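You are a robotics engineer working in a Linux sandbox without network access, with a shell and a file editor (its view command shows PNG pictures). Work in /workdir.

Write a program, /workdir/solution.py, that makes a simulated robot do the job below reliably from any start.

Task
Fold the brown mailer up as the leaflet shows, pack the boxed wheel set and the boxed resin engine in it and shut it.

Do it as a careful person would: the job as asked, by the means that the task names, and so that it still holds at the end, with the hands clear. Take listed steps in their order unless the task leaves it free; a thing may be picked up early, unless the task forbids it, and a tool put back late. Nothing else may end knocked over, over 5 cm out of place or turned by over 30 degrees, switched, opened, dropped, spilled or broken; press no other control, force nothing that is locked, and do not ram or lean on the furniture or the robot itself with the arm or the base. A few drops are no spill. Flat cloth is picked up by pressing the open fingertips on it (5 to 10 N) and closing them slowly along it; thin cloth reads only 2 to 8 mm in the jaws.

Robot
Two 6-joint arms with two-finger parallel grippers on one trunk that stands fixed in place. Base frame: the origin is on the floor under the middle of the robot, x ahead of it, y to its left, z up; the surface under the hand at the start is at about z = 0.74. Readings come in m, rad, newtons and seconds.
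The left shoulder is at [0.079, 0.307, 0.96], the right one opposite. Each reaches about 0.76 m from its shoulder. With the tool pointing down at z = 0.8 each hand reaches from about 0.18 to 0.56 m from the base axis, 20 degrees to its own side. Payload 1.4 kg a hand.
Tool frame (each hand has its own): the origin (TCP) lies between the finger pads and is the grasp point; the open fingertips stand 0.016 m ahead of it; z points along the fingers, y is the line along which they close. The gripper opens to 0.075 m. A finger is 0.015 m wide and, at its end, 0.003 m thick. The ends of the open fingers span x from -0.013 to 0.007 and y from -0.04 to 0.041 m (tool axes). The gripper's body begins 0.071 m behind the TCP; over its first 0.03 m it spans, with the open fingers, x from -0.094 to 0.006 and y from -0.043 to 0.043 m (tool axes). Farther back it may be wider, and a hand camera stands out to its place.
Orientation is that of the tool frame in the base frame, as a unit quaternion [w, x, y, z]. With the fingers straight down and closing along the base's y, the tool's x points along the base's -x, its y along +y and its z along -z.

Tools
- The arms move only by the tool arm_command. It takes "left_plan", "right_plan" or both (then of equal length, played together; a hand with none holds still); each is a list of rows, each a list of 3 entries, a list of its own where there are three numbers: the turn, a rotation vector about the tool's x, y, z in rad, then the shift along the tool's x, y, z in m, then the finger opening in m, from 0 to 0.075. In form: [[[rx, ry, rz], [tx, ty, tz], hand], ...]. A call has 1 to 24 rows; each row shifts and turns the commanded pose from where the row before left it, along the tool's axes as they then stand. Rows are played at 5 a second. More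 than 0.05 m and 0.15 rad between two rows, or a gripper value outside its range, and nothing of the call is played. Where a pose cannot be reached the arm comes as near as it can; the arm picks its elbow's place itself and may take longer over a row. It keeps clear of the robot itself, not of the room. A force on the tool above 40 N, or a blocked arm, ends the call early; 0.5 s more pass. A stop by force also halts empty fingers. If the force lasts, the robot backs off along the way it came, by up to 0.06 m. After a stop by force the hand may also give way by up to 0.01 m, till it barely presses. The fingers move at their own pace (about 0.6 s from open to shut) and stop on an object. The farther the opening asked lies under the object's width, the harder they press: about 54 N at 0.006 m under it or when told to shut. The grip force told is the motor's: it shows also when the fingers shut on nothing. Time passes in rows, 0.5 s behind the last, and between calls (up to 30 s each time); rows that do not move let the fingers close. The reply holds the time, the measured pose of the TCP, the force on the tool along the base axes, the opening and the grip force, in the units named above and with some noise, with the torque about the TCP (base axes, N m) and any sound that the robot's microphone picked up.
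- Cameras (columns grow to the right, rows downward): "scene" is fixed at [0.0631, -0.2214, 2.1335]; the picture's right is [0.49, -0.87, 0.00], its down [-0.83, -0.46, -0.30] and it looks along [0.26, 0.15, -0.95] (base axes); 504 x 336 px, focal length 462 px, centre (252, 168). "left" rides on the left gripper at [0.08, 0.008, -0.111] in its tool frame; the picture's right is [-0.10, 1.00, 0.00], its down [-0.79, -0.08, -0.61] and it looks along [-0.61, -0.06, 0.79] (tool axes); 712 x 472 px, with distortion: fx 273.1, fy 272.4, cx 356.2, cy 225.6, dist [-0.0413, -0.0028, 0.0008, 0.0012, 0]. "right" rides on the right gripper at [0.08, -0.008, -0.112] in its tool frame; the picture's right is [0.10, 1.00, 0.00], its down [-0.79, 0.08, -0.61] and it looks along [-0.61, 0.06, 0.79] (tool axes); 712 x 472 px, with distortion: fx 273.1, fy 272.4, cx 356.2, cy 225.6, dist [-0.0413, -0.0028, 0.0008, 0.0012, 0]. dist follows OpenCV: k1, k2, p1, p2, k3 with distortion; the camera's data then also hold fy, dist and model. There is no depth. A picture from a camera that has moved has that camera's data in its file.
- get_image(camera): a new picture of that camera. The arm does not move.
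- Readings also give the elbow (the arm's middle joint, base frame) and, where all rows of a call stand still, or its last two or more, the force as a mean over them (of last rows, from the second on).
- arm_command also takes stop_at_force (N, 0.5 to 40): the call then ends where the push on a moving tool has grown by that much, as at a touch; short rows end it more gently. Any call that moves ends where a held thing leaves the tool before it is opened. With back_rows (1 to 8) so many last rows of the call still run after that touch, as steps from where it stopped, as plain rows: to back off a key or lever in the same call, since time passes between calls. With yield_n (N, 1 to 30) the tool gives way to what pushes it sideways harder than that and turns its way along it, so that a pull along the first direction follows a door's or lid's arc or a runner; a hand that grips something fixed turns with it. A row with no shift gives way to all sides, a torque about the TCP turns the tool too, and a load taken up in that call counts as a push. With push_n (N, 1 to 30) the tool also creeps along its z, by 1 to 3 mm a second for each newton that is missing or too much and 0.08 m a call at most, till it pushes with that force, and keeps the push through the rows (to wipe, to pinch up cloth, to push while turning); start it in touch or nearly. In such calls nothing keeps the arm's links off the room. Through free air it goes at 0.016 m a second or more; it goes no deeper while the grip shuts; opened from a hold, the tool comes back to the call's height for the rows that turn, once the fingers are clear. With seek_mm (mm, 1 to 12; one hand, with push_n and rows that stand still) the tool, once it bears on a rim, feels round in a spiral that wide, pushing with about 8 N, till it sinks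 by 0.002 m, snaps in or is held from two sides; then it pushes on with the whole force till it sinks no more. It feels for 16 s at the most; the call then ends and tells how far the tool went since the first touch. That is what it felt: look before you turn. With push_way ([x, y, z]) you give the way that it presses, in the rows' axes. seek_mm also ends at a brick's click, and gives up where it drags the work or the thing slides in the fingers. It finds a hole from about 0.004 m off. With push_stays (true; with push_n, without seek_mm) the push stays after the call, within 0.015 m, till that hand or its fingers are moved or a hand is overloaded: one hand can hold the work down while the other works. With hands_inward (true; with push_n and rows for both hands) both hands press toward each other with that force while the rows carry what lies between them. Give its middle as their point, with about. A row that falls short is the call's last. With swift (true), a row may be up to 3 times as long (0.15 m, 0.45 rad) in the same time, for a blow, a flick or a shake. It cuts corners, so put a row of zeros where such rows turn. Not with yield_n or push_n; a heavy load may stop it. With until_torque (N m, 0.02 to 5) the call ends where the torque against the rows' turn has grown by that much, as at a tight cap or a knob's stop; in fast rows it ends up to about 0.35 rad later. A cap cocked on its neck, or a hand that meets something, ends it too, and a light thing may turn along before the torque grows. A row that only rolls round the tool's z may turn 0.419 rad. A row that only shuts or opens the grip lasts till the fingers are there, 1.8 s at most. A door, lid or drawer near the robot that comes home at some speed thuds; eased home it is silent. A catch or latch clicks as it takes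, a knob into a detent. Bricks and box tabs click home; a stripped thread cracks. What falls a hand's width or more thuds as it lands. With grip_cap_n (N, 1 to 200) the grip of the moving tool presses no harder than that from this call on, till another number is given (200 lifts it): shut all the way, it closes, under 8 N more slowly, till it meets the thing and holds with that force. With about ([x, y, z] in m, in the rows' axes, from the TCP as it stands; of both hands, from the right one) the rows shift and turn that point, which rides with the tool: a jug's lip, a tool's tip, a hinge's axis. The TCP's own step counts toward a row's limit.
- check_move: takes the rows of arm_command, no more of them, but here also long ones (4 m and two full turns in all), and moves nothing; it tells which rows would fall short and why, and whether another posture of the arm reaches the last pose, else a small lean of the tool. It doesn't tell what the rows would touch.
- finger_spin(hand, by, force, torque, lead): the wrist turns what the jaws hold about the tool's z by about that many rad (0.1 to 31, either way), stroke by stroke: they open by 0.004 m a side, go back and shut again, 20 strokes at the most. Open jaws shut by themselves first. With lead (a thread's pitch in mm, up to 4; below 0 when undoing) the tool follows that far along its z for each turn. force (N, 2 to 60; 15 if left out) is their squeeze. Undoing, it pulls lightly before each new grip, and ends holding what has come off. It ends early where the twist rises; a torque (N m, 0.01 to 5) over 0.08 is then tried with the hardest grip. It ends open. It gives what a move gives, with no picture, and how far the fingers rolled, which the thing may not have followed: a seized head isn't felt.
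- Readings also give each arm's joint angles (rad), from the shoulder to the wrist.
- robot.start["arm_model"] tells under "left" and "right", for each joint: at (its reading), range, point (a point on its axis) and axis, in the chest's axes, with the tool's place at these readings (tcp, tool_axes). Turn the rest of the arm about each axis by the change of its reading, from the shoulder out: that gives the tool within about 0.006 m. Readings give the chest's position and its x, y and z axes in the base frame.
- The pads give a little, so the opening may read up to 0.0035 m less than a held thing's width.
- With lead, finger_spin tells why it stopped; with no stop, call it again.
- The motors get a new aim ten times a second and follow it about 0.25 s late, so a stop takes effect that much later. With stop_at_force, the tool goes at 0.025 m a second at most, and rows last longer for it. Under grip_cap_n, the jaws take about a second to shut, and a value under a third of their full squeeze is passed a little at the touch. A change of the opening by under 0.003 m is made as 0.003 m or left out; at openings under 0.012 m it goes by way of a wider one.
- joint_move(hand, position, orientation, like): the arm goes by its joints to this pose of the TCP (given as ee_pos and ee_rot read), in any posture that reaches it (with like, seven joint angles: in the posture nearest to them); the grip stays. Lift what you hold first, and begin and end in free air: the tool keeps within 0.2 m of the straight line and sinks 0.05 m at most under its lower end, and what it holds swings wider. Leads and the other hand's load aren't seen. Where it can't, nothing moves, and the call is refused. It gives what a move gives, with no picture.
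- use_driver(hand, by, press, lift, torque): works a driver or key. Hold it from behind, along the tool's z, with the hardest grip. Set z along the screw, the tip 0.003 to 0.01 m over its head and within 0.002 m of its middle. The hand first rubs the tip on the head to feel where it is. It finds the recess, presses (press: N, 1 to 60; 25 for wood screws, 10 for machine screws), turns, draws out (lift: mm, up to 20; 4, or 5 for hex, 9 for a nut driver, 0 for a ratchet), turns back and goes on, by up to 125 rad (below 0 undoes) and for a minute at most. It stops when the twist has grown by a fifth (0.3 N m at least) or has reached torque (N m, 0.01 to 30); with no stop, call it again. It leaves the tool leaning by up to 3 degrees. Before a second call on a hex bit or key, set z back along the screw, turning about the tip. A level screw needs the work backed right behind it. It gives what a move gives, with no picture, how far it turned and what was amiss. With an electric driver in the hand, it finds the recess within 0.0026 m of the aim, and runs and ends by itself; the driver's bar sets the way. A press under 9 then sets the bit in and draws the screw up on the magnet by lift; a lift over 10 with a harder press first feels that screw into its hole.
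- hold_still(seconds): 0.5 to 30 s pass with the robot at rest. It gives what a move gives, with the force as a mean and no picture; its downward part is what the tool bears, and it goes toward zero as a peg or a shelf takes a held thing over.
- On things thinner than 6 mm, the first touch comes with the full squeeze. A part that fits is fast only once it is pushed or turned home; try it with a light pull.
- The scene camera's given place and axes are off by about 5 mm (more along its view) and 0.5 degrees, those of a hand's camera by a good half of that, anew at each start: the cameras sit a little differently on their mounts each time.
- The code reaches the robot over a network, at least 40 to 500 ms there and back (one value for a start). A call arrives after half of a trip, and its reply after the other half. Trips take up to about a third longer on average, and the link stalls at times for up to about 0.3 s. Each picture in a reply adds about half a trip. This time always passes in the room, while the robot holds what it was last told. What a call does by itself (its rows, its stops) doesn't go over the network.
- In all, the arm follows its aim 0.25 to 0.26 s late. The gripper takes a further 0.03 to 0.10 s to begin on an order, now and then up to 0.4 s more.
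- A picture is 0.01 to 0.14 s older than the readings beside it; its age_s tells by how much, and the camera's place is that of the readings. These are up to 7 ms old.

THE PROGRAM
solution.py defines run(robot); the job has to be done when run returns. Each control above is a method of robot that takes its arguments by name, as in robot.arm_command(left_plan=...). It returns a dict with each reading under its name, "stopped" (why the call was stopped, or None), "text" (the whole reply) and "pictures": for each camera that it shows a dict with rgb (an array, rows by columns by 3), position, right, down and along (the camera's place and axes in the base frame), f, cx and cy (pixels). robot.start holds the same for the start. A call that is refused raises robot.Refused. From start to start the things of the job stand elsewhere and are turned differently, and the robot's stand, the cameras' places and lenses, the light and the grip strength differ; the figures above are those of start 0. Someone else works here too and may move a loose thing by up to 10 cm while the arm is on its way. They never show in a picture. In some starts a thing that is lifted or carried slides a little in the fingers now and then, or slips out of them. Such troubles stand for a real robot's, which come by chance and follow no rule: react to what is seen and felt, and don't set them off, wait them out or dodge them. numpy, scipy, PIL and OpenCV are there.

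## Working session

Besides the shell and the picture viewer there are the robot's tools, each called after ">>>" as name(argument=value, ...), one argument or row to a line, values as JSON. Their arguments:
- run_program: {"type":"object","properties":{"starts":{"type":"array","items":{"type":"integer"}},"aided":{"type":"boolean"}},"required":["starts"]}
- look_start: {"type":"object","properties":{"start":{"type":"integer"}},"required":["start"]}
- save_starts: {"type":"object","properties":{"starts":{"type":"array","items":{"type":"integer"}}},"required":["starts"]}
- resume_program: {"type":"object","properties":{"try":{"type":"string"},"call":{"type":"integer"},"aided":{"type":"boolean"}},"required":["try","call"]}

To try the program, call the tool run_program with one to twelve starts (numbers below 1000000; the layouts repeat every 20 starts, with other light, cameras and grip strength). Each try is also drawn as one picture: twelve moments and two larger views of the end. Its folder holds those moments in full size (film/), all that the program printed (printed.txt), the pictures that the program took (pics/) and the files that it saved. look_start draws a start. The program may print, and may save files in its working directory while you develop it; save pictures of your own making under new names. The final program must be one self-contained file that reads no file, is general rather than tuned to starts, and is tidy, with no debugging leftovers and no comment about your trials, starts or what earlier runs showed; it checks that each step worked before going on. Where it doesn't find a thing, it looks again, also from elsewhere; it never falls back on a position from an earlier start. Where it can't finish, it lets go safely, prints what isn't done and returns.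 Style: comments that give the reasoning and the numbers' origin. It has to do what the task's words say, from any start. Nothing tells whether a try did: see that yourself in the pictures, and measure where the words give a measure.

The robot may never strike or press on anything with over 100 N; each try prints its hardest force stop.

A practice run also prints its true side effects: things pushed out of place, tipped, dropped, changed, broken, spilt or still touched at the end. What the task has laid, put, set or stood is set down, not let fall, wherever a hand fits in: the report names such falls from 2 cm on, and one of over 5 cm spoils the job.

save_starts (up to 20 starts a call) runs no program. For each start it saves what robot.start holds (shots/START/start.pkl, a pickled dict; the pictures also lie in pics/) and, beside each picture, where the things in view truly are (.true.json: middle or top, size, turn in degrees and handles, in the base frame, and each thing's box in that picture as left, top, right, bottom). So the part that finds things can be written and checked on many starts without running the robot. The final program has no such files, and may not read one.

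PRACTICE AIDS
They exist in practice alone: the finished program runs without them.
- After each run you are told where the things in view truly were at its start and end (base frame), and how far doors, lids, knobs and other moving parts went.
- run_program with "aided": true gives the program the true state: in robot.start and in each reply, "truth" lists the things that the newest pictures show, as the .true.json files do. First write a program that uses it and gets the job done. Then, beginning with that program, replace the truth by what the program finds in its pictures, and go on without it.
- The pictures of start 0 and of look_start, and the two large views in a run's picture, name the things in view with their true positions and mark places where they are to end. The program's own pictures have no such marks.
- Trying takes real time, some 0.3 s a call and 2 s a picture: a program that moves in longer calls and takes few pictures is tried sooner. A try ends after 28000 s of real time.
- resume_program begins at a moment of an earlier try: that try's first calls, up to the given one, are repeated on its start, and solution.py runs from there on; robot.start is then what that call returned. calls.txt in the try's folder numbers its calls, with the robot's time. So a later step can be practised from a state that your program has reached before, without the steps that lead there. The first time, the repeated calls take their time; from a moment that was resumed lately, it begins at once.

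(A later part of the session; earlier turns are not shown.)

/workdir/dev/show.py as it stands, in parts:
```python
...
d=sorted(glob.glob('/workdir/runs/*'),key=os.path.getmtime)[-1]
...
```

```bash
cd /workdir; cat src/a_geom.py src/c_rig.py src/d_job.py
```

```text
import itertools
import re
from typing import NamedTuple

import cv2
import numpy as np
from scipy.ndimage import gaussian_filter1d
from scipy.spatial.transform import Rotation

HANDS = ("left", "right")
SIDE = {"left": 1, "right": -1}
OTHER = {"left": "right", "right": "left"}
TABLE = 0.74                      # table top; the calibration refers each arm to it
DOWN = np.diag([-1.0, 1.0, -1.0])  # fingers straight down, closing along y
OPEN = 0.075
MM = 0.001
CAMERA = np.array([0.08, 0.0, -0.111])   # a hand camera's place in its tool frame


# --------------------------------------------------------------------------- geometry

def turn(vector):
    """Rotation matrix of a rotation vector."""
    return cv2.Rodrigues(np.asarray(vector, float))[0]


def rot(axis, degrees):
    return turn(np.eye(3)["xyz".index(axis)] * np.radians(degrees))


def rotvec(matrix):
    return Rotation.from_matrix(matrix).as_rotvec()


def unit(v):
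    return v / (np.linalg.norm(v, axis=-1, keepdims=True) + 1e-12)


def dot(a, b):
    return (a * b).sum(-1)


def read_pose(reply, hand):
    w, x, y, z = reply[hand + "_ee_rot"]
    return np.array(reply[hand + "_ee_pos"]), Rotation.from_quat([x, y, z, w]).as_matrix()


class Arm:
    """Kinematics of one arm, and a linear model of how its true pose differs from the read one."""

    JOINTS = [0, 1, 3, 4, 5, 6]   # the third of the seven readings is a dummy
    # Spread of the error terms: six joint zeros, sag of four joints, shift and tilt of the arm's foot.
    SPREAD = np.r_[np.radians([0.7, 1.0, 1.0, 3.5, 3.0, 3.0]), np.radians([0.5, 0.4, 0.6, 0.6]),
                   0.013, 0.011, 0.008, np.radians([0.8, 1.2])]
    STIFFNESS = np.array([80, 80, 80, 10, 10, 10])   # N m / rad: motor torque over the joint's lag

    def __init__(self, model, chest):
        j = self.JOINTS
        self.q0 = np.array(model["at"])[j]
        self.limits = np.array(model["range"])[j]
        self.points = np.array(model["point"])[j] + chest
        self.axes = unit(np.array(model["axis"])[j])
        self.tcp = np.array(model["tcp"]) + chest
        self.tool = turn(rotvec(np.array(model["tool_axes"]).T))

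    def forward(self, q):
        """TCP, tool axes, and a point and the direction of each joint's axis."""
        R, t, points, axes = np.eye(3), np.zeros(3), [], []
        for point, axis, angle in zip(self.points, self.axes, q - self.q0):
            points.append(R @ point + t)
            axes.append(R @ axis)
            R = R @ turn(axis * angle)
            t = points[-1] - R @ point
        return R @ self.tcp + t, R @ self.tool, np.array(points), np.array(axes)

    def inverse(self, p, R, q):
        """Joint angles for a pose, starting from q, and by how much (m) they miss it."""
        for _ in range(30):
            p1, R1, points, axes = self.forward(q)
            miss = np.r_[p - p1, 0.2 * rotvec(R @ R1.T)]
            if np.linalg.norm(miss) < 1e-4:
                break
            J = np.vstack([np.cross(axes, p1 - points).T, 0.2 * axes.T])
            step = np.linalg.solve(J.T @ J + 1e-4 * np.eye(6), J.T @ miss)
            q = q + step * min(1.0, 0.4 / (np.abs(step).max() + 1e-12))
            q = np.clip(q, self.limits[:, 0] + 0.03, self.limits[:, 1] - 0.03)
        return q, np.linalg.norm(miss)

    def jacobian(self, q, at):
        """Shift of the point `at` and turn of the tool for each joint's turn."""
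        _, _, points, axes = self.forward(q)
        return np.vstack([np.cross(axes, at - points).T, axes.T])

    def lead(self, q, at, force):
        """The joint angles to command so that the soft arm stands at q and pushes with `force` at `at`."""
        q = q + force @ self.jacobian(q, at)[:3] / self.STIFFNESS
        return np.clip(q, self.limits[:, 0] + 0.03, self.limits[:, 1] - 0.03)

    def error_basis(self, q, at):
        """Shift of the point `at` and turn of the tool for each error term."""
        _, R, points, axes = self.forward(q)
        J = self.jacobian(q, at)
        # A joint sags with the lever of the hand's weight, here as a share of the longest lever.
        lever = dot(axes, np.cross(points[5] - points, [0, 0, -1.0]))[1:5] / [0.45, 0.3, 0.11, 0.04]
        tilt = np.vstack([np.cross(np.eye(3)[:2], at - points[0]).T, np.eye(3)[:, :2]])
        return np.hstack([J, J[:, 1:5] * lever, np.eye(6)[:, :3], tilt])


# --------------------------------------------------------------------------- the mailer

# Mailer frame: origin on the table under the middle of the bottom, x toward the lid, y to the left.
# Sizes in mm, as measured on the flat blank.
CARD = 2.8
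HALF_X, HALF_Y, WALL = 56.5, 93.3, 63.0


def _panels():
    """name: (parent, point on the crease, its axis, outline); a fold counts positive inward."""
    def both(points):
        return points + [(x, -y) for x, y in points[::-1]]

    panels = {
        "bottom": (None, (0, 0), (0, 0), both([(-56.5, 93.3), (56.5, 93.3)])),
        "front": ("bottom", (-56.5, 0), (0, 1), both([(-119.4, 90), (-56.5, 90)])),
        "back": ("bottom", (56.5, 0), (0, -1), both([(56.5, 90), (119.4, 90)])),
        "lid": ("back", (119.4, 0), (0, -1), both([(119.4, 83), (229.2, 83)])),
        "flap": ("lid", (229.2, 0), (0, -1), both([(229.2, 82), (262, 82), (273, 79), (281, 71), (284, 60)])),
    }
    ear = [(58.5, 90), (58.5, 140), (62, 143.5), (100.5, 143.5), (114, 120), (117, 90)]
    wing = [(120.5, 83), (123, 99), (131, 112), (144, 124), (166, 139), (200, 139.5), (220, 83)]
    for hand, s in SIDE.items():
        for name, parent, y0, outline in (
                ("front ear", "front", 90, [(-x, y) for x, y in ear]),
                ("back ear", "back", 90, ear),
                ("outer", "bottom", 93.3, [(-56.5, 93.3), (-56.5, 156.3), (56.5, 156.3), (56.5, 93.3)]),
                ("top", hand + " outer", 156.3, [(-54, 156.3), (-53.5, 163.1), (53.5, 163.1), (54, 156.3)]),
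                ("inner", hand + " top", 163.1, [(-53.5, 163.1), (-50.5, 225), (50.5, 225), (53.5, 163.1)]),
                ("wing", "lid", 83, wing)):
            panels[f"{hand} {name}"] = (parent, (0, s * y0), (s, 0), [(x, s * y) for x, y in outline])
    return panels


PANELS = _panels()
NAMES = list(PANELS)


def _sides(name):
    """(start, end, outward normal) of each side of a panel's outline, in m."""
    corners = np.array([(x, y, 0) for x, y in PANELS[name][3]]) * MM
    for a, b in zip(corners, np.roll(corners, -1, 0)):
        normal = unit(np.cross(b - a, [0, 0, 1]))
        yield a, b, normal * np.sign(normal @ (a - corners.mean(0)))


def _marks():
    """Points every 4 mm along cut edges and creases: panel, place, outward normal, is-crease."""
    def on_crease(point, name):
        _, (x, y), axis, outline = PANELS[name]
        k = 1 if axis[0] else 0
        ends = [c[1 - k] for c in outline if c[k] == (x, y)[k]]
        return abs(point[k] / MM - (x, y)[k]) < 0.1 and min(ends) - 8 < point[1 - k] / MM < max(ends) + 8

    rows = []
    for i, name in enumerate(NAMES):
        children = [n for n in NAMES if PANELS[n][0] == name]
        for a, b, normal in _sides(name):
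            count = int(np.linalg.norm(b - a) / 0.004)
            for share in (np.arange(count if count > 1 else 0) + 0.5) / max(count, 1):
                point = a + (b - a) * share
                if not any(on_crease(point, child) for child in children):
                    rows.append((i, point, normal, i > 0 and on_crease(point, name)))
    return [np.array(column) for column in zip(*rows)]


MARK_PANEL, MARK_AT, MARK_NORMAL, MARK_CREASE = _marks()
BOUNDS = [np.array([np.r_[n, -n @ a] for a, _, n in _sides(name)]) for name in NAMES]


def _carried(name, by):
    return name is not None and (name == by or _carried(PANELS[name][0], by))


CARRIES = np.array([[_carried(name, by) for name in NAMES] for by in NAMES])


class Mailer:
    """state: x, y, yaw, then the fold angle (rad) of each panel but the bottom."""

    def __init__(self, x, y, yaw):
        self.state = np.r_[x, y, yaw, np.zeros(len(NAMES) - 1)]

    @staticmethod
    def index(name):
        return 2 + NAMES.index(name)

    def __getitem__(self, name):
        return float(np.degrees(self.state[self.index(name)]))

    def __setitem__(self, name, degrees):
        self.state[self.index(name)] = np.radians(degrees)

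    def moved(self, change):
        other = Mailer(0, 0, 0)
        other.state = self.state + change
        return other

    @property
    def axes(self):
        return turn([0, 0, self.state[2]])

    @property
    def origin(self):
        return np.array([self.state[0], self.state[1], TABLE])

    def frames(self):
        """For each panel the turn and shift that take its flat mid-plane to the base frame."""
        Rs, ts = [self.axes], [self.origin + [0, 0, CARD / 2 * MM]]
        for name in NAMES[1:]:
            parent, point, axis, _ = PANELS[name]
            k, point = NAMES.index(parent), np.array([*point, 0]) * MM
            Rs.append(Rs[k] @ turn(np.array([*axis, 0]) * self.state[self.index(name)]))
            ts.append(ts[k] + Rs[k] @ point - Rs[-1] @ point)
        return np.array(Rs), np.array(ts)

    def marks(self, eye):
        """The marks that no panel hides from `eye`: index, place, outward normal, face normal."""
        Rs, ts = self.frames()
        R = Rs[MARK_PANEL]
        at = np.einsum("nij,nj->ni", R, MARK_AT) + ts[MARK_PANEL]
        seen = np.ones(len(at), bool)
        for Rk, tk, bounds in zip(Rs, ts, BOUNDS):
            a, e = (at - tk) @ Rk, (eye - tk) @ Rk
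            behind = a[:, 2] * np.sign(e[2]) < -0.001
            hit = a + (e - a) * (a[:, 2] / (a[:, 2] - e[2] + 1e-12))[:, None]
            seen &= ~(behind & (hit @ bounds[:, :3].T + bounds[:, 3] < 0.002).all(1))
        k = np.flatnonzero(seen)
        return k, at[k], np.einsum("nij,nj->ni", R[k], MARK_NORMAL[k]), R[k, :, 2]

    def motion(self, k, at):
        """How the marks k move with each entry of the state: (marks, state, 3)."""
        Rs, ts = self.frames()
        out = np.zeros((len(k), len(self.state), 3))
        out[:, 0, 0] = out[:, 1, 1] = 1
        out[:, 2] = np.cross([0, 0, 1], at - self.origin)
        for i, name in enumerate(NAMES[1:], 1):
            _, point, axis, _ = PANELS[name]
            pivot = Rs[i] @ [*point, 0] * MM + ts[i]
            out[:, 2 + i] = np.cross(Rs[i] @ [*axis, 0], at - pivot) * CARRIES[i, MARK_PANEL[k]][:, None]
        return out


# --------------------------------------------------------------------------- moving

class Trouble(Exception):
    """A step did not work."""


class Pose(NamedTuple):
    """TCP, tool axes and opening of a hand, and the force (N) to push with at `contact` (tool frame)."""
    p: np.ndarray
    R: np.ndarray
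    opening: float
    push: np.ndarray = np.zeros(3)
    contact: np.ndarray = np.zeros(3)

    def toward(self, other, share):
        """Part of the way to another pose, with the contact point going in a straight line."""
        p, _, opening, push, contact = (a + share * (b - a) for a, b in zip(self, other))
        R = self.R @ turn(share * rotvec(self.R.T @ other.R))
        return Pose(p + (self.R + share * (other.R - self.R) - R) @ contact, R, opening, push, contact)

    def rows_to(self, other, step):
        return max(np.linalg.norm(other.p - self.p) / step, abs(other.opening - self.opening) / (2 * step),
                   np.linalg.norm(rotvec(self.R.T @ other.R)) / min(0.13, 10 * step),
                   np.linalg.norm(other.push - self.push) / min(4, 700 * step))


class Rig:
    """The two arms, moved by their true poses in the base frame."""

    def __init__(self, robot):
        self.robot, self.reading = robot, robot.start
        chest = np.array(robot.start["chest position"])
        self.arms = {h: Arm(robot.start["arm_model"][h], chest) for h in HANDS}
        self.calibration = Calibration(self.arms)
        self.command = {h: read_pose(robot.start, h) for h in HANDS}
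        self.aim = {h: Pose(*self.command[h], OPEN) for h in HANDS}
        self.heard = []

    def joints(self, hand):
        return np.array(self.reading[hand + "_joint angles"])[Arm.JOINTS]

    def pose(self, hand):
        p, R = read_pose(self.reading, hand)
        shift, twist = self.calibration.error(hand, self.joints(hand))
        return Pose(p + shift, twist @ R, self.reading[hand + "_grip_width"])

    def force(self, hand):
        return np.array(self.reading[hand + "_contact_force"])

    def look(self, camera):
        picture = self.robot.get_image(camera=camera)["pictures"][camera]
        if camera == "scene":
            return View(camera, picture)
        return View(camera, picture, self.joints(camera), read_pose(self.reading, camera))

    def plan(self, paths, step):
        """Commanded poses, row by row, that lead each hand through its poses; None if out of reach."""
        rows = {h: [] for h in paths}
        q, last = {h: self.joints(h) for h in paths}, dict(self.aim)
        for goals in zip(*paths.values()):
            goals = dict(zip(paths, goals))
            count = 1 + int(max(last[h].rows_to(goal, step) for h, goal in goals.items()))
            for (h, goal), i in itertools.product(goals.items(), range(count)):
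                p, R, opening, push, contact = last[h].toward(goal, (i + 1) / count)
                for _ in range(2):
                    shift, twist = self.calibration.error(h, q[h])
                    q[h], miss = self.arms[h].inverse(p - shift, twist.T @ R, q[h])
                if miss > 0.001:
                    return None
                led = self.arms[h].lead(q[h], p - shift + R @ contact, push)
                rows[h].append(Pose(*self.arms[h].forward(led)[:2], opening))
            last.update(goals)
        return rows

    def move(self, step=0.03, rest=0, squeeze=None, **paths):
        """Lead the named hands through a pose or a list of poses, by at most `step` m a row."""
        paths = {h: path if isinstance(path, list) else [path] for h, path in paths.items()}
        longest = max(map(len, paths.values()))
        paths = {h: path + path[-1:] * (longest - len(path)) for h, path in paths.items()}
        poses = self.plan(paths, step)
        if poses is None:
            raise Trouble("a pose is out of reach")
        self.play({h: rows + rows[-1:] * rest for h, rows in poses.items()}, squeeze)
        self.aim.update({h: path[-1] for h, path in paths.items()})

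    def play(self, poses, squeeze):
        """Send commanded poses, 24 to a call."""
        options = {"grip_cap_n": squeeze} if squeeze else {}
        while any(poses.values()):
            # After a stop the command starts again at the measured pose, so the way back may need several rows.
            now = {h: Pose(*self.command[h], poses[h][0].opening) for h in poses}
            count = int(max(now[h].rows_to(poses[h][0], 0.04) for h in poses))
            poses = {h: [now[h].toward(rows[0], (i + 1) / (count + 1)) for i in range(count)] + rows
                     for h, rows in poses.items()}
            plans = {h + "_plan": [self.row(h, *pose[:3]) for pose in rows[:24]] for h, rows in poses.items()}
            self.reading = self.robot.arm_command(**plans, **options)
            stop = self.reading["stopped"] or next((key for key in self.reading if "out of reach" in key), None)
            played = 24
            if stop:
                self.command.update({h: read_pose(self.reading, h) for h in poses})
                # Card that swings between the fingers counts as a lost thing; that is no reason to stop.
                if "held thing left" not in stop:
                    self.aim.update({h: Pose(*self.pose(h)[:2], self.aim[h].opening) for h in poses})
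                    raise Trouble(f"a move ended early: {stop}")
                played = int(re.search(r"\d+", stop).group())
            poses = {h: rows[played:] for h, rows in poses.items()}

    def row(self, hand, p, R, opening):
        p0, R0 = self.command[hand]
        self.command[hand] = p, R
        return [rotvec(R0.T @ R).tolist(), (R0.T @ (p - p0)).tolist(), float(np.clip(opening, 0, OPEN))]


def pointing(azimuth, tilt=0, roll=0):
    """Tool axes with the fingers `tilt` degrees off straight down toward `azimuth`; unrolled, the camera trails."""
    return rot("z", azimuth) @ rot("y", -tilt) @ rot("z", roll) @ DOWN


class Job:
    def __init__(self, robot):
        self.rig = Rig(robot)
        self.mailer = None

    def at(self, hand, point, R, opening=0, finger=0, push=(0, 0, 0)):
        """Pose with a fingertip (-1, 1, or 0 for midway) at `point`.

        All is in mm and the mailer's frame, written for the left hand and mirrored for the right."""
        mirror = np.array([1, SIDE[hand], 1])
        axes = self.mailer.axes * mirror
        R, tip = axes @ R * mirror, np.array([4, finger * opening / 2, 16]) * mirror * MM
        return Pose(self.mailer.origin + axes @ point * MM - R @ tip, R, opening * MM, axes @ push, tip)

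    def park(self, hand, opening=0):
        return Pose(np.array([0.3, SIDE[hand] * 0.42, 0.94]), rot("z", -SIDE[hand] * 30) @ rot("y", -10) @ DOWN, opening)

    def calibrate(self):
        rig, cal = self.rig, self.rig.calibration
        rig.move(**{h: Pose(np.array([0.3, SIDE[h] * 0.2, 0.95]), rot("z", -SIDE[h] * 60) @ DOWN, OPEN) for h in HANDS})
        views = [rig.look(h) for h in HANDS]
        mounted = {v.name: cal.learn_mount(v) for v in views}
        rig.move(**{h: self.park(h) for h in HANDS})
        views.append(rig.look("scene"))
        found = sorted(((search_blank(v), v) for v in views), key=lambda f: -f[0][0])
        blank = Mailer(*found[0][0][1:])
        def learn(view):
            support, cal.x, cal.cov = cal.match(view, blank)
            self.mailer = blank.moved(np.r_[cal.x[cal.PLACE], np.zeros(16)])
            LOG(view.name, int(np.nansum(support)), np.isfinite(support).sum(), self.mailer.state[:3] * [1000, 1000, 57.3])
        for _, view in found:
            learn(view)
        for h in HANDS:
            for point, azimuth, tilt, roll in (((40, 140, 90), -90, 35, 0), ((30, 40, 150), -50, 15, 0), ((30, 0, 90), -30, 30, 50),
                                               ((60, 0, 70), -50, 5, 0), ((0, 0, 80), -60, 30, -70), ((20, 100, 60), -70, 5, -30)):
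                try:
                    rig.move(**{h: self.at(h, point, pointing(azimuth, tilt, roll), 0 if mounted[h] else 75)})
                except Trouble:
                    LOG('skip', h, point)
                    continue
                view = rig.look(h)
                mounted[h] = mounted[h] or cal.learn_mount(view)
                learn(view)
            rig.move(**{h: self.park(h)})
        LOG(mounted)
```

```bash
cd /workdir; cat src/b_vision.py dev/harness.py dev/mk.py dev/x1.py dev/log.sh
```

```text
# --------------------------------------------------------------------------- pictures

class View:
    """A picture with its camera; `q` and `tool` are the readings of the arm that carries it."""

    def __init__(self, name, picture, q=None, tool=None):
        self.name, self.q, self.tool = name, q, tool
        self.rgb = np.asarray(picture["rgb"])
        self.focal = np.array([picture["f"], picture.get("fy", picture["f"])])
        self.centre = np.array([picture["cx"], picture["cy"]]) - 0.5
        self.dist = np.asarray(picture.get("dist", np.zeros(5)), float)
        axes = np.array([picture["right"], picture["down"], picture["along"]]).T
        self.told = np.array(picture["position"], float), turn(rotvec(axes))
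        self.eye, self.axes = self.told
        colour = self.rgb.astype(np.float32)
        self.log = np.log((colour[..., 0] + colour[..., 1]) / 2 + 8)
        # Card and wood are warm in colour. The robot's grey parts and the leaflet are not.
        soft = cv2.GaussianBlur(colour, (0, 0), 1.0)
        foreign = ((soft[..., 0] < 60) | (soft[..., 0] - soft[..., 2] < 26)).astype(np.uint8)
        foreign = cv2.morphologyEx(foreign, cv2.MORPH_OPEN, np.ones((5, 5), np.uint8))
        self.usable = 1 - cv2.dilate(foreign, np.ones((7, 7), np.uint8))

    def correct(self, twist):
        """Put the camera at its told pose, shifted and turned by twist."""
        self.eye, self.axes = self.told[0] + twist[:3], turn(twist[3:]) @ self.told[1]

    def project(self, points):
        """Pixels of points; those out of the lens's field go far off the picture."""
        c = (points - self.eye) @ self.axes
        xy = c[..., :2] / np.maximum(c[..., 2:], 1e-3)
        x, y, r2 = xy[..., 0], xy[..., 1], dot(xy, xy)
        k1, k2, p1, p2, k3 = self.dist
        gain = 1 + r2 * (k1 + r2 * (k2 + r2 * k3))
        bent = np.stack([x * gain + 2 * p1 * x * y + p2 * (r2 + 2 * x * x),
                         y * gain + p1 * (r2 + 2 * y * y) + 2 * p2 * x * y], -1)
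        return np.where(((r2 < 4) & (c[..., 2] > 0.01))[..., None], bent * self.focal + self.centre, -1000.0)

    @staticmethod
    def sample(image, pixels, how=cv2.INTER_LINEAR):
        grid = pixels.astype(np.float32).reshape(pixels.shape[0], -1, 2)
        return cv2.remap(image, grid, None, how).reshape(pixels.shape[:-1] + image.shape[2:])

    def evidence(self, mailer, reach):
        """How much the picture looks like an edge at up to `reach` pixels across each visible mark."""
        k, at, normal, face = mailer.marks(self.eye)
        sight = unit(self.eye - at)
        crease = MARK_CREASE[k]
        cut_shows = (dot(sight, normal) > 0.12) & ~crease
        at = at + face * (np.sign(dot(sight, face)) * ~cut_shows * CARD / 2 * MM)[:, None]
        pixel = self.project(at)
        along = unit(self.project(at + np.cross(face, normal) * MM) - pixel)
        across = along[:, ::-1] * [-1, 1]
        across *= np.sign(dot(self.project(at + normal * MM) - pixel, across))[:, None]
        offsets = np.arange(-reach - 6, reach + 6.1, 0.5)
        line = pixel[:, None] + offsets[:, None] * across[:, None]
        profile = np.mean([self.sample(self.log, line + i * along[:, None]) for i in (-1.5, -0.5, 0.5, 1.5)], 0)
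        usable = self.sample(self.usable, line, cv2.INTER_NEAREST)
        usable = cv2.erode(usable, np.ones((1, 9), np.uint8))
        # Flat on the table, a far edge is a step to the brighter wood, a near edge a thin dark
        # line (the cut face) and a crease a wide, faint one.
        step = gaussian_filter1d(profile, 1.6, order=1) * 6
        thin = gaussian_filter1d(profile, 2.2, order=2) * 14
        wide = gaussian_filter1d(profile, 4.0, order=2) * 60
        strength = np.where(crease[:, None], wide, np.where(cut_shows[:, None], thin, step))
        strength = np.tanh(np.maximum(strength, 0) / 0.15) * usable
        return k, at, pixel, across, offsets[12:-12], strength[:, 12:-12], usable[:, len(offsets) // 2] > 0

    def slopes(self, mailer, k, at, pixel, across):
        """Pixels that each mark moves across its edge with the camera's twist and the mailer's state."""
        g = np.stack([dot(self.project(at + e * 1e-4) - pixel, across) for e in np.eye(3)], 1) / 1e-4
        g[np.abs(g).max(1) > 1e5] = 0
        return np.hstack([-g, -np.cross(at - self.eye, g), dot(mailer.motion(k, at), g[:, None])])


def fit(view, mailer, mean, cov, start=None, widths=(8, 5, 3, 2, 1.4, 1.2)):
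    """Fit [camera twist, change of the mailer's state], with a Gaussian prior, to the picture's edges.

    Returns the values, the picture's information on them and, for each mark, how well it found
    an edge (nan where it is hidden)."""
    z = (mean if start is None else start).copy()
    for width in widths:
        view.correct(z[:6])
        shape = mailer.moved(z[6:])
        k, at, pixel, across, offsets, strength, usable = view.evidence(shape, int(2.5 * width) + 1)
        J = view.slopes(shape, k, at, pixel, across)
        before, after = np.roll(strength, 1, 1), np.roll(strength, -1, 1)
        peaks = ((strength >= before) & (strength > after)) * strength ** 2
        places = offsets + np.clip((before - after) / 4 / np.minimum(before + after - 2 * strength, -1e-9), -0.25, 0.25)
        z0 = z
        for _ in range(5):
            pull = peaks * np.exp(-0.5 * ((places - (J @ (z - z0))[:, None]) / width) ** 2)
            total = pull.sum(1)
            found = total / (total + 0.1)
            # Neighbouring marks err alike, so about ten of them count as one measurement.
            weighted = J.T * found / (10 * width ** 2)
            info = weighted @ J
            target = weighted @ ((pull * places).sum(1) / (total + 1e-9) + J @ (z0 - mean))
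            z = mean + cov @ np.linalg.solve(info @ cov + np.eye(len(z)), target)
    view.correct(z[:6])
    support = np.full(len(MARK_PANEL), np.nan)
    support[k[usable]] = found[usable]
    return z, info, support


def search_blank(view):
    """The likeliest (x, y, yaw) of the flat blank, by matching edge directions on the table's plane."""
    cell = 0.003
    xs, ys = np.arange(-0.1, 0.9, cell), np.arange(-0.65, 0.65, cell)
    plane = np.stack(np.broadcast_arrays(xs[:, None], ys, TABLE + CARD * MM), -1)
    pixels = view.project(plane)
    flat = cv2.GaussianBlur(view.sample(cv2.GaussianBlur(view.log, (0, 0), 0.7), pixels), (0, 0), 0.8)
    usable = cv2.erode(view.sample(view.usable, pixels, cv2.INTER_NEAREST), np.ones((7, 7), np.uint8))
    gx, gy = np.gradient(flat)
    slope = gx + 1j * gy
    # Doubling the angle makes both signs of an edge alike; the wide mean takes out the wood's grain.
    field = slope ** 2 / (np.abs(slope) ** 2 + 0.015 ** 2) * usable
    field = np.dstack([field.real, field.imag]).astype(np.float32)
    field = (cv2.GaussianBlur(field, (0, 0), 1.2) - cv2.GaussianBlur(field, (0, 0), 6)) * usable[..., None]
    spectrum = np.fft.fft2(field[..., 0] + 1j * field[..., 1], (360, 450))
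    best = (-np.inf,)
    for yaw in np.radians(np.arange(-60, 61, 2.5)):
        R = turn([0, 0, yaw])
        cells = np.round(MARK_AT @ R.T / cell).astype(int)
        pattern = np.zeros(spectrum.shape, complex)
        pattern[cells[:, 0], cells[:, 1]] = (MARK_NORMAL @ R.T @ [1, 1j, 0]) ** 2
        match = np.fft.ifft2(spectrum * np.conj(np.fft.fft2(pattern))).real[:len(xs), :len(ys)]
        i, j = np.unravel_index(match.argmax(), match.shape)
        best = max(best, (match[i, j], xs[i], ys[j], yaw))
    return best


def find_fingertip(view, expected):
    """The pixel of a dark fingertip before a bright ground near `expected`, or None."""
    u, v = np.round(expected).astype(int) - 24
    zoom = 4
    patch = cv2.resize(view.rgb[v:v + 48, u:u + 48, 0].astype(np.float32), None, fx=zoom, fy=zoom)
    dark, ground = np.percentile(patch, 3), np.median(patch[:20 * zoom])
    _, labels, stats, _ = cv2.connectedComponentsWithStats((patch < (dark + ground) / 2).astype(np.uint8))
    if ground < 2 * dark or len(stats) < 2:
        return None
    rows, columns = np.nonzero(labels == 1 + stats[1:, cv2.CC_STAT_AREA].argmax())
    top = rows < rows.min() + 3 * zoom
    # The top three rows of a clean tip are four to seven pixels wide.
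    if rows.min() == 0 or not 9 < top.sum() / zoom ** 2 < 24 or (rows < rows.min() + 10 * zoom).sum() > 130 * zoom ** 2:
        return None
    return np.array([u, v - 1.7]) + (np.array([columns[top].mean(), rows[top].mean()]) + 0.5) / zoom - 0.5


class Calibration:
    """A Kalman filter over the arms' errors, the cameras' mounts and the flat blank's place."""

    ARM = {"left": slice(0, 15), "right": slice(15, 30)}
    MOUNT = {"left": slice(30, 36), "right": slice(36, 42), "scene": slice(42, 48)}
    PLACE = slice(48, 51)
    PLAY = np.radians([0.2, 0.15, 0.15, 0.25, 0.25, 0.35])   # backlash, anew in each picture
    FINGERTIPS = np.array([[0.005, -0.0398, 0.0165], [0.005, 0.0398, 0.0165]])

    def __init__(self, arms):
        self.arms = arms
        mount = np.r_[[0.003] * 3, [0.005] * 3]
        self.x = np.zeros(51)
        self.cov = np.diag(np.r_[Arm.SPREAD, Arm.SPREAD, mount, mount, 2.5 * mount, 0.03, 0.03, 0.08] ** 2)

    def basis(self, view):
        """The camera's twist for each entry of the state, and the covariance of the rest of it."""
        A, play = np.zeros((6, 51)), np.zeros((6, 6))
        if view.name == "scene":
            A[:, self.MOUNT["scene"]] = np.eye(6)
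        else:
            arm = self.arms[view.name]
            A[:, self.ARM[view.name]] = arm.error_basis(view.q, view.told[0])
            A[:, self.MOUNT[view.name]] = np.kron(np.eye(2), view.tool[1])
            play = arm.jacobian(view.q, view.told[0]) * self.PLAY
        return A, play @ play.T

    def error(self, hand, q):
        """Shift and turn from the read pose of a hand to its true one."""
        p, R, _, _ = self.arms[hand].forward(q)
        lever = R @ CAMERA       # the model was fitted at the camera
        twist = self.arms[hand].error_basis(q, p + lever) @ self.x[self.ARM[hand]]
        return twist[:3] + lever - turn(twist[3:]) @ lever, turn(twist[3:])

    def learn_mount(self, view):
        """Where the open fingertips show in the picture tells how the camera sits on the hand."""
        p, R = view.tool
        tips = p + self.FINGERTIPS @ R.T

        def pixels(mount):
            view.correct(np.kron(np.eye(2), R) @ mount)
            return view.project(tips).ravel()

        expected = pixels(np.zeros(6))
        seen = [find_fingertip(view, e) for e in expected.reshape(2, 2)]
        if any(s is None for s in seen):
            return False
        H = np.zeros((4, 51))
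        H[:, self.MOUNT[view.name]] = np.array([pixels(e * 1e-3) - expected for e in np.eye(6)]).T / 1e-3
        surprise = np.ravel(seen) - expected - H @ self.x
        S = H @ self.cov @ H.T + 0.4 ** 2 * np.eye(4)
        if surprise @ np.linalg.solve(S, surprise) > 25:
            return False
        gain = self.cov @ H.T @ np.linalg.inv(S)
        self.x, self.cov = self.x + gain @ surprise, self.cov - gain @ S @ gain.T
        return True

    def match(self, view, blank):
        """Fit the flat blank from several first guesses. Returns the marks' support and the new x, cov."""
        camera, play = self.basis(view)
        A = np.zeros((6 + len(blank.state), 51))
        A[:6], A[6:9, self.PLACE] = camera, np.eye(3)
        mean, cov = A @ self.x, A @ self.cov @ A.T
        cov[:6, :6] += play
        results = [fit(view, blank, mean, cov, start) for start in first_guesses(view, blank, mean, cov)]
        z, info, support = max(results, key=lambda result: np.nansum(result[2]))
        A, cov, info = A[:9], cov[:9, :9], info[:9, :9]
        gain = self.cov @ A.T @ np.linalg.inv(cov)
        shrink = cov - np.linalg.inv(np.linalg.inv(cov) + info)
        return support, self.x + gain @ (z - mean)[:9], self.cov - gain @ shrink @ gain.T


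def first_guesses(view, mailer, mean, cov, count=3):
    """The prior's mean, and those of many draws from the prior that put the most marks on edges."""
    view.correct(mean[:6])
    shape = mailer.moved(mean[6:])
    reach = 60
    k, at, pixel, across, _, strength, _ = view.evidence(shape, reach)
    J = view.slopes(shape, k, at, pixel, across)
    values, vectors = np.linalg.eigh(cov)
    root = vectors * np.sqrt(np.maximum(values, 0))
    random = np.random.default_rng(0)
    draws = random.standard_normal((3000, len(mean)))
    for blur, jitter in ((4, 0.3), (3, 0.15), (2, 0.08), (1.5, 0)):
        soft = gaussian_filter1d(strength, 2 * blur) - gaussian_filter1d(strength, 8 * blur)
        soft[:, [0, -1]] = 0
        cells = np.clip(2 * (draws @ (J @ root).T + reach) + 0.5, 0, 4 * reach).astype(int)
        draws = draws[np.argsort(-soft[np.arange(len(k)), cells].sum(1))[:40]]
        if jitter:
            draws = np.repeat(draws, 50, 0) + jitter * random.standard_normal((2000, len(mean)))
    return [mean] + [mean + root @ d for d in draws[:count * 8:8]]


# ---- development harness
import pickle, base64, time, traceback
np.set_printoptions(precision=1,suppress=True,linewidth=220)
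SHORT={'front wall':'F','back wall':'B','lid':'L','tuck flap':'T'}
LONG={'front wall':'front','back wall':'back','lid':'lid','tuck flap':'flap'}
for _h in HANDS:
    for _a,_b,_c in(('front ear','fe','front ear'),('back ear','be','back ear'),('outer wall','o','outer'),('wall top','t','top'),('inner wall','i','inner'),('lid wing','w','wing')):
        SHORT[_h+' '+_a]=_h[0]+_b; LONG[_h+' '+_a]=_h+' '+_c
class Spy:
    def __init__(s,robot,n=0):
        s._r=robot; s.start=robot.start; s.Refused=robot.Refused; s.n=n; s.log=[]; s.truth=robot.start.get('truth'); s.rig=None; s.job=None; s.verbose=False; s.prev={}
    def true_mailer(s):
        return s.prev
    def changes(s):
        out=[]
        for t in s.truth or []:
            n=t['name']
            if n=='brown mailer': k,v='M',(round(t['centre'][0]*1000),round(t['centre'][1]*1000),round(t['centre'][2]*1000-741),round(t['yaw']+90),t['tilt'])
            elif n.startswith('boxed'): k,v=n[6:11],(round(t['centre'][0]*1000),round(t['centre'][1]*1000),round(t['centre'][2]*1000-749),round(t['yaw']),t['tilt'])
            elif 'now' in t and n[13:] in SHORT: k,v=SHORT[n[13:]],round(t['now'])
            else: continue
            if s.prev.get(k,0)!=v: out.append(f'{k}={v}'.replace(' ',''))
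            s.prev[k]=v
        return ' '.join(out)
    def __getattr__(s,name):
        def call(**kw):
            r=getattr(s._r,name)(**kw); s.n+=1; s.truth=r.get('truth')
            ex={k:v for k,v in r.items() if not k.startswith(('left_','right_','chest','text','time','truth','pictures','taken','stops so','stopped in')) and 'joints allow' not in k and v}
            ch=s.changes(); msg=''
            e=dict(n=s.n,name=name,r={k:v for k,v in r.items() if k!='pictures'},true=dict(s.prev))
            if name=='get_image':
                e.update(cam=kw['camera'],pic=r['pictures'][kw['camera']],reading={k:v for k,v in s.rig.reading.items() if k!='pictures'},x=s.rig.calibration.x.copy()); msg='pic '+kw['camera']
                if getattr(s.job,'mailer',None) is not None: e['state']=s.job.mailer.state.copy()
            elif 'left_ee_pos' in r and s.rig:
                s.rig.reading=r; m=getattr(s.job,'mailer',None)
                for h in HANDS:
                    if h+'_plan' in kw and m is not None:
                        p,R,g,*_=s.rig.pose(h); f=lambda v:','.join('%.0f'%x for x in v); mir=np.array([1,SIDE[h],1])
                        tips=[m.axes.T@(p+R@[0.004,k*SIDE[h]*g/2,0.016]-m.origin)*1000*mir for k in((-1,1) if g>0.006 else (0,))]
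                        msg+=' %s %s F%s g%.1f/%.0f'%(h[0].upper(),'|'.join(map(f,tips)),f(m.axes.T@s.rig.force(h)*mir),g*1000,r[h+'_grasp_force'])
                msg=msg.replace(', ',',')
                e['poses']={h:tuple(s.rig.pose(h)) for h in HANDS}; e['cmd']=dict(s.rig.command)
            s.log.append(e)
            if s.verbose or ex: LOG(s.n,msg,ch,ex or '')
            return r
        return call
_lines=[]
def LOG(*a): _lines.append(' '.join(str(x) for x in a))
def ckpt(job,name):
    spy=job.rig.robot; job.rig.robot=None
    def st(o):
        if isinstance(o,(Rig,Calibration,Arm,Mailer)): return ('__obj__',type(o).__name__,st(o.__dict__))
        if isinstance(o,Pose): return tuple(o)
        if isinstance(o,dict): return {k:st(v) for k,v in o.items() if k!='pictures'}
        return o
    pickle.dump((spy.n,spy.prev,st(job.__dict__)),open(f'ck_{name}.pkl','wb')); job.rig.robot=spy
    LOG('CKPT',name,spy.n)
def restore(o):
    if isinstance(o,tuple) and len(o)==3 and isinstance(o[0],str) and o[0]=='__obj__':
        x=object.__new__(globals()[o[1]]); x.__dict__.update(restore(o[2])); return x
    if isinstance(o,dict): return {k:restore(v) for k,v in o.items()}
    return o
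def run(robot):
    if STATE:
        n,prev,d=pickle.loads(base64.b64decode(STATE)); spy=Spy(robot,n); spy.prev=prev
        job=object.__new__(Job); job.__dict__.update(restore(d)); job.rig.robot=spy; job.rig.aim={h:Pose(*a) for h,a in job.rig.aim.items()}
    else:
        spy=Spy(robot); job=Job(spy)
    spy.rig=job.rig; spy.job=job
    try: experiment(job,spy)
    except Exception as x: LOG([(f.name,f.line[:60]) for f in traceback.extract_tb(x.__traceback__)[1:]],repr(x)); print('EXC')
    ckpt(job,'end')
    pickle.dump(spy.log,open('log.pkl','wb')); open('log.txt','w').write('\n'.join(_lines)+'\n')
def thing(spy,name):
    t=[t for t in spy.truth if t['name']==name]; return t[0] if t else None
def sync(job,spy):
    m=np.array(spy.prev['M'],float); m=np.array([m[0]/1000,m[1]/1000,np.radians(m[3])])
    if not hasattr(job,'off'): job.off=job.mailer.state[:3]-m
    job.mailer.state[:3]=m+job.off
import sys,glob,base64,pickle
src=''.join(open(f).read() for f in sorted(glob.glob('/workdir/src/*.py')))
st=''
if len(sys.argv)>2:
    f=sorted(glob.glob(f'/workdir/runs/{sys.argv[2]}*/ck_{sys.argv[3]}.pkl'))[-1]; b=open(f,'rb').read(); st=base64.b64encode(b).decode(); print(f,pickle.loads(b)[0])
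out=src+'\n'+open('/workdir/dev/harness.py').read()+f'\nSTATE={st!r}\n'+open('/workdir/dev/'+sys.argv[1]+'.py').read()
compile(out,'solution.py','exec'); open('/workdir/solution.py','w').write(out)
def experiment(job,spy):
    rig=job.rig; at=job.at
    spy.verbose=True
    def P(x,z,a,g,f=0,fin=1):
        return at('right',(x,55,z),rot('y',a)@pointing(-90,28),g,fin,(0,0,-f))
    def A(a,r=45): return P(-56.5-r*np.cos(np.radians(a)),r*np.sin(np.radians(a)),0,0)
    for hold in([10],[30],[30,30,30]):
        sync(job,spy); a=160
        rig.move(right=[A(b) for b in np.arange(45,a,15)]+[A(a)],step=0.01,rest=2)
        t=time.time()
        for s in hold: rig.robot.hold_still(seconds=s)
        LOG('real',time.time()-t)
        rig.move(right=[A(b) for b in np.arange(45,a,15)][::-1],step=0.015,rest=2)
    rig.robot.hold_still(seconds=30)
    # right front ear
    def E(a,r=42,z=25): return at('right',(-56.5+r*np.sin(np.radians(a)),90+r*np.cos(np.radians(a)),z),pointing(-90,28))
    rig.move(right=[P(-100,25,0,0),E(-30)]); rig.look('right')
    for a in(90,120,140,160,175):
        rig.move(right=[E(b) for b in np.arange(-15,a,15)]+[E(a)],step=0.012,rest=2)
        if a in(90,175): rig.look('right')
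        rig.move(right=[E(b) for b in np.arange(15,a,15)][::-1],step=0.015,rest=2)
    rig.look('right')
    rig.move(right=E(15,42,120),left=at('left',(35,70,120),pointing(-90,40)))
    rig.move(**{h:job.park(h) for h in HANDS})
    spy.verbose=False
    rng=np.random.default_rng(1); U=rng.uniform; out=[]; t=time.time(); job.mailer=Mailer(0,0,0)
    while len(out)<700 and time.time()-t<400:
        body=len(out)%3==0; paths={}; x=U(220,450); y=U(-60,60)
        for h in (HANDS if not body else [HANDS[len(out)%2]]):
            R=pointing(U(-140,0) if not body else U(-100,30),U(0,70),U(-120,120)); z=U(0,150); g=rng.choice([0,75])
            if body: yy=U(0,250); pts=[(370-12*i,yy,z) for i in range(22)]
            else: xx=x+U(-80,80); pts=[(xx,SIDE[h]*y+170-10*i,z) for i in range(22)]
            paths[h]=[at(h,p,R,g) for p in pts]
        qs={}; good=True
        for h in paths:
            q=rig.joints(h); qs[h]=[]
            for i,p in enumerate(paths[h]):
                q,m=rig.arms[h].inverse(p.p,p.R,q); qs[h].append(np.r_[q,m])
                if m>0.001 and i<12: good=False; break
            if not good: break
        if not good: continue
        keep=dict(rig.command)
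        plans={h+'_plan':[rig.row(h,*p[:3]) for p in paths[h]] for h in paths}; rig.command=keep
        try: r=spy._r.check_move(**plans)['text']
        except Exception as x: r='EXC '+repr(x)
        out.append((qs,{h:[tuple(p[:3]) for p in paths[h]] for h in paths},r))
    pickle.dump(out,open('keep.pkl','wb')); LOG(len(out),time.time()-t)
cd /workdir; date +%T; d=$(ls -dt runs/* | head -1); cat $d/log.txt
```

```bash
cd /workdir; ls v start0/pics shots/16 shots/16/pics; cat dev/load.py dev/show.py dev/keepmodel.py dev/fitkeep.py dev/layouts.py; python3 -c "
import json; d=json.load(open('shots/16/pics/000_scene.true.json')) if False else None
import glob; f=glob.glob('shots/16/pics/*scene*true*')[0]; d=json.load(open(f)); 
for t in (d if isinstance(d,list) else d['things']): print(t)" | cut -c1-330
```

```text
shots/16:
pics
start.pkl

shots/16/pics:
000_left.json
000_left.png
000_left.true.json
000_right.json
000_right.png
000_right.true.json
000_scene.json
000_scene.png
000_scene.true.json

start0/pics:
000_left.json
000_left.png
000_right.json
000_right.png
000_scene.json
000_scene.png

v:
a.png
sc0.png
sc12.png
sc18.png
sc6.png
import glob,pickle,sys
exec(''.join(open(f).read() for f in sorted(glob.glob('/workdir/src/*.py'))))
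STATE=''
exec(open('/workdir/dev/harness.py').read()); exec(open('/workdir/dev/dbg.py').read())
def load_job(run,name):
    n,prev,d=pickle.load(open(sorted(glob.glob(f'/workdir/runs/{run}*/ck_{name}.pkl'))[-1],'rb'))
    job=object.__new__(Job); job.__dict__.update(restore(d)); job.rig.aim={h:Pose(*a) for h,a in job.rig.aim.items()}; return job
def load_log(run): return pickle.load(open(sorted(glob.glob(f'/workdir/runs/{run}*/log.pkl'))[-1],'rb'))
import sys,glob,os
from PIL import Image,ImageDraw
a=sys.argv[1:]
d=sorted(glob.glob('/workdir/runs/*'),key=os.path.getmtime)[-1]
if a and a[0].startswith('r='): d=sorted(glob.glob(f'/workdir/runs/{a.pop(0)[2:]}*'))[-1]
cols=3; w=500
if a and a[0].startswith('c='): cols=int(a.pop(0)[2:]); w=min(1000,1500//cols)
fs=[f for f in sorted(glob.glob(d+'/pics/*.png')) if not os.path.basename(f).startswith('000')]
if a and a[0] in('scene','left','right'): k=a.pop(0); fs=[f for f in fs if k in os.path.basename(f)]
if a: fs=eval('fs['+a[0]+']') if ':' in a[0] else [fs[int(i)] for i in a[0].split(',')]
if not fs: sys.exit('no pictures')
h=w*2//3; W=Image.new('RGB',(w*cols,h*((len(fs)+cols-1)//cols)))
for i,f in enumerate(fs):
    im=Image.open(f); im=im if 'scene' in f else im.rotate(180); im=im.resize((w,h),Image.LANCZOS); ImageDraw.Draw(im).text((3,3),os.path.basename(f),fill=(255,0,0)); W.paste(im,((i%cols)*w,(i//cols)*h))
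W.save('/workdir/v/a.png'); print(d,len(fs))
TOOLS=np.array([[0,0,0],[-25,0,-40],[-15,25,-85],[-15,-25,-85],[-75,25,-85],[-75,-25,-85],[85,0,-120],[40,0,-125],[-44,0,-125],[-44,0,-170]])*MM
def spheres(arm,q,tools=TOOLS):
    p,R,P,A=arm.forward(q)
    w=p+R@[-0.044,0,-0.167]; j4=P[3]+A[3]*((w-P[3])@A[3]); el=P[2]+A[2]*((w-P[2])@A[2]); sh=P[1]
    return np.vstack([p+tools@R.T,w+A[4]*0.07,j4+A[3]*0.015,j4-A[3]*0.015]+[j4+(el-j4)*s for s in(0.25,0.5,0.75,1)])
exec(open('/workdir/dev/load.py').read())
from scipy.optimize import least_squares
import collections
job=load_job('011','cal'); arms=job.rig.arms
o=pickle.load(open(glob.glob('runs/025*/keep.pkl')[0],'rb'))
def frames(h,q):
    p,R,P,A=arms[h].forward(q); return p,R,P,A
body=[];pair=[];free=[];cnt=collections.Counter()
for qs,paths,t in o:
    ms=[(int(a),b) for a,b in re.findall(r'\(row (\d+): ([^;]*);',t)]
    if not ms:
        cnt['ok']+=1; continue
    n,why=min(ms); cnt[why,n>1]+=1
    if n==1 or any(qs[h][n-1][6]>0.001 for h in qs): continue
    q={h:(qs[h][n-1][:6]+qs[h][n-2][:6])/2 for h in qs}
    if 'body' in why and len(q)==1: body.append(q)
    if 'other arm' in why and len(q)==2: pair.append(q)
print(cnt,len(body),len(pair)); pickle.dump((body,pair),open('dev/keep.pkl','wb'))
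for q in pair[:0]: pass
exec(open('dev/keepmodel.py').read())
n=17
def gaps(z,B,Pr):
    r=z[:n]; tools=TOOLS+z[n:n+30].reshape(10,3); bx,z0,z1,tx,ty=z[n+30:]
    out=[];who=[]
    for (S,R) in B:
        S=S.copy(); S[:10]+=(tools-TOOLS)@R.T
        d1=np.hypot(np.maximum(S[:,0]-bx,0),np.maximum(np.maximum(z0-S[:,2],S[:,2]-z1),0))-r
        d2=np.hypot(np.maximum(S[:,0]-tx,0),np.maximum(np.abs(S[:,1])-ty,0))-r; d2[13:]=1
        d=np.r_[d1,d2]; out.append(d.min()); who.append(d.argmin())
    for (a,Ra),(b,Rb) in Pr:
        a=a.copy(); b=b.copy(); a[:10]+=(tools-TOOLS)@Ra.T; b[:10]+=(tools-TOOLS)@Rb.T
        d=np.linalg.norm(a[:,None]-b,axis=2)-r[:,None]-r; out.append(d.min()); who.append(tuple(sorted(map(int,np.unravel_index(d.argmin(),d.shape)))))
    return np.array(out),who
f=lambda h,q:(spheres(arms[h],q),arms[h].forward(q)[1])
B=[f(*list(q.items())[0]) for q in body]; Pr=[[f(h,q[h]) for h in HANDS] for q in pair]
z0=np.r_[np.array([25,35,40,40,40,40,45,25,45,45,45,45,45,40,40,40,45])*MM,np.zeros(30),0.12,0.83,0.9,0.0,0.1]
res=least_squares(lambda z:np.r_[gaps(z,B,Pr)[0]*200,(z-z0)*np.r_[[50]*n,[70]*30,[5]*5]],z0,loss='soft_l1',diff_step=None)
g,who=gaps(res.x,B,Pr); z=res.x
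print(z[:n]*1000); print((TOOLS+z[n:n+30].reshape(10,3)).T*1000); print(z[n+30:])
print(np.percentile(g[:len(B)]*1000,[2,16,50,84,98]),np.percentile(g[len(B):]*1000,[2,16,50,84,98])); print(collections.Counter(map(str,who)).most_common(20))
pickle.dump(z,open('dev/keepfit.pkl','wb'))
exec(open('/workdir/dev/load.py').read())
import json
ims=[]
for k in range(20):
    d=pickle.load(open(f'shots/{k}/start.pkl','rb')); T={}
    for c in('scene','left','right'):
        for t in json.load(open(f'shots/{k}/pics/000_{c}.true.json'))['things']: T[t['name']]=t
    cell=0.004; xs=np.arange(0.9,0.0,-cell); ys=np.arange(0.7,-0.7,-cell)
    plane=np.stack(np.broadcast_arrays(xs[:,None],ys,TABLE),-1)
    v=View('scene',d['pictures']['scene']); im=v.sample(v.rgb,v.project(plane)).copy()
    px=lambda p:np.stack([(0.7-p[...,1])/cell,(0.9-p[...,0])/cell],-1).round().astype(np.int32)
    t=T['brown mailer']; m=Mailer(*t['centre'][:2],np.radians(t['yaw']+90))
    for mm,col in((m,(255,0,0)),(Mailer(0.34,0,0),(0,0,255))):
        for n in NAMES: cv2.polylines(im,[px(np.array([(x,y,0) for x,y in PANELS[n][3]])*MM@mm.axes.T+mm.origin)],True,col)
    s='%2d M %.3f %.3f %4.0f'%(k,*t['centre'][:2],t['yaw']+90)
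    for n in('boxed wheel set','boxed resin engine'):
        if n in T: cv2.circle(im,px(np.array(T[n]['centre'])).tolist(),12,(0,255,0)); s+='  %.3f %.3f %4.0f'%(*T[n]['centre'][:2],T[n]['yaw'])
    print(s); cv2.putText(im,str(k),(5,20),0,0.7,(255,0,255),2); ims.append(im)
sheet(ims,'v/a.png',4,(375,240))
{'name': 'brown mailer', 'centre': [0.39, -0.045, 0.741], 'size': [0.186, 0.113, 0.003], 'yaw': -90.0, 'tilt': 0, 'foot_top_z': [0.74, 0.743], 'box': [241, 165, 327, 247]}
{'name': 'boxed wheel set', 'centre': [0.571, 0.189, 0.749], 'size': [0.085, 0.048, 0.019], 'yaw': -130.0, 'tilt': 0, 'foot_top_z': [0.74, 0.759], 'box': [248, 78, 272, 113]}
{'name': 'brown mailer inside', 'top': [0.394, -0.045, 0.743], 'size': [0.142, 0.086], 'yaw': -90.0}
{'name': 'boxed resin engine', 'centre': [0.573, -0.282, 0.749], 'size': [0.075, 0.045, 0.018], 'yaw': -49.0, 'tilt': 0, 'foot_top_z': [0.74, 0.758], 'box': [387, 201, 421, 220]}
{'name': 'brown mailer right inner wall', 'centre': [0.39, -0.239, 0.741], 'handles': [[0.39, -0.263, 0.741]], 'moves': 'turns', 'axis': [-1.0, 0.0, 0.0], 'pivot': [0.39, -0.208, 0.741], 'now': 0.0, 'shut_open': [90.0, 0.0], 'box': [321, 232, 367, 281]}
{'name': 'brown mailer right wall top', 'centre': [0.39, -0.205, 0.741], 'moves': 'turns', 'axis': [-1.0, 0.0, 0.0], 'pivot': [0.39, -0.202, 0.741], 'now': 0.0, 'shut_open': [90.0, 0.0], 'box': [319, 230, 348, 265]}
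{'name': 'brown mailer right front ear', 'centre': [0.303, -0.16, 0.741], 'handles': [[0.307, -0.18, 0.741]], 'moves': 'turns', 'axis': [-1.0, 0.0, 0.0], 'pivot': [0.301, -0.135, 0.741], 'now': -0.0, 'shut_open': [90.0, 0.0], 'box': [282, 247, 312, 274]}
{'name': 'brown mailer left inner wall', 'centre': [0.389, 0.149, 0.741], 'handles': [[0.389, 0.172, 0.741]], 'moves': 'turns', 'axis': [1.0, 0.0, 0.0], 'pivot': [0.389, 0.118, 0.741], 'now': 0.0, 'shut_open': [90.0, 0.0], 'box': [204, 135, 248, 180]}
{'name': 'folded blue t-shirt', 'centre': [0.56, 0.653, 0.771], 'size': [0.215, 0.244, 0.021], 'yaw': -89.0, 'tilt': 0, 'foot_top_z': [0.759, 0.783], 'box': [75, 0, 167, 39]}
{'name': 'brown mailer right outer wall', 'centre': [0.39, -0.17, 0.741], 'moves': 'turns', 'axis': [-1.0, 0.0, 0.0], 'pivot': [0.39, -0.139, 0.741], 'now': -0.0, 'shut_open': [90.0, 0.0], 'box': [298, 213, 347, 264]}
{'name': 'folded blue t-shirt', 'centre': [0.563, 0.657, 0.75], 'size': [0.215, 0.244, 0.021], 'yaw': -91.0, 'tilt': 0, 'foot_top_z': [0.738, 0.762], 'box': [112, 0, 170, 40]}
{'name': 'brown mailer left wall top', 'centre': [0.389, 0.115, 0.741], 'moves': 'turns', 'axis': [1.0, 0.0, 0.0], 'pivot': [0.389, 0.111, 0.741], 'now': 0.0, 'shut_open': [90.0, 0.0], 'box': [221, 149, 250, 181]}
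```

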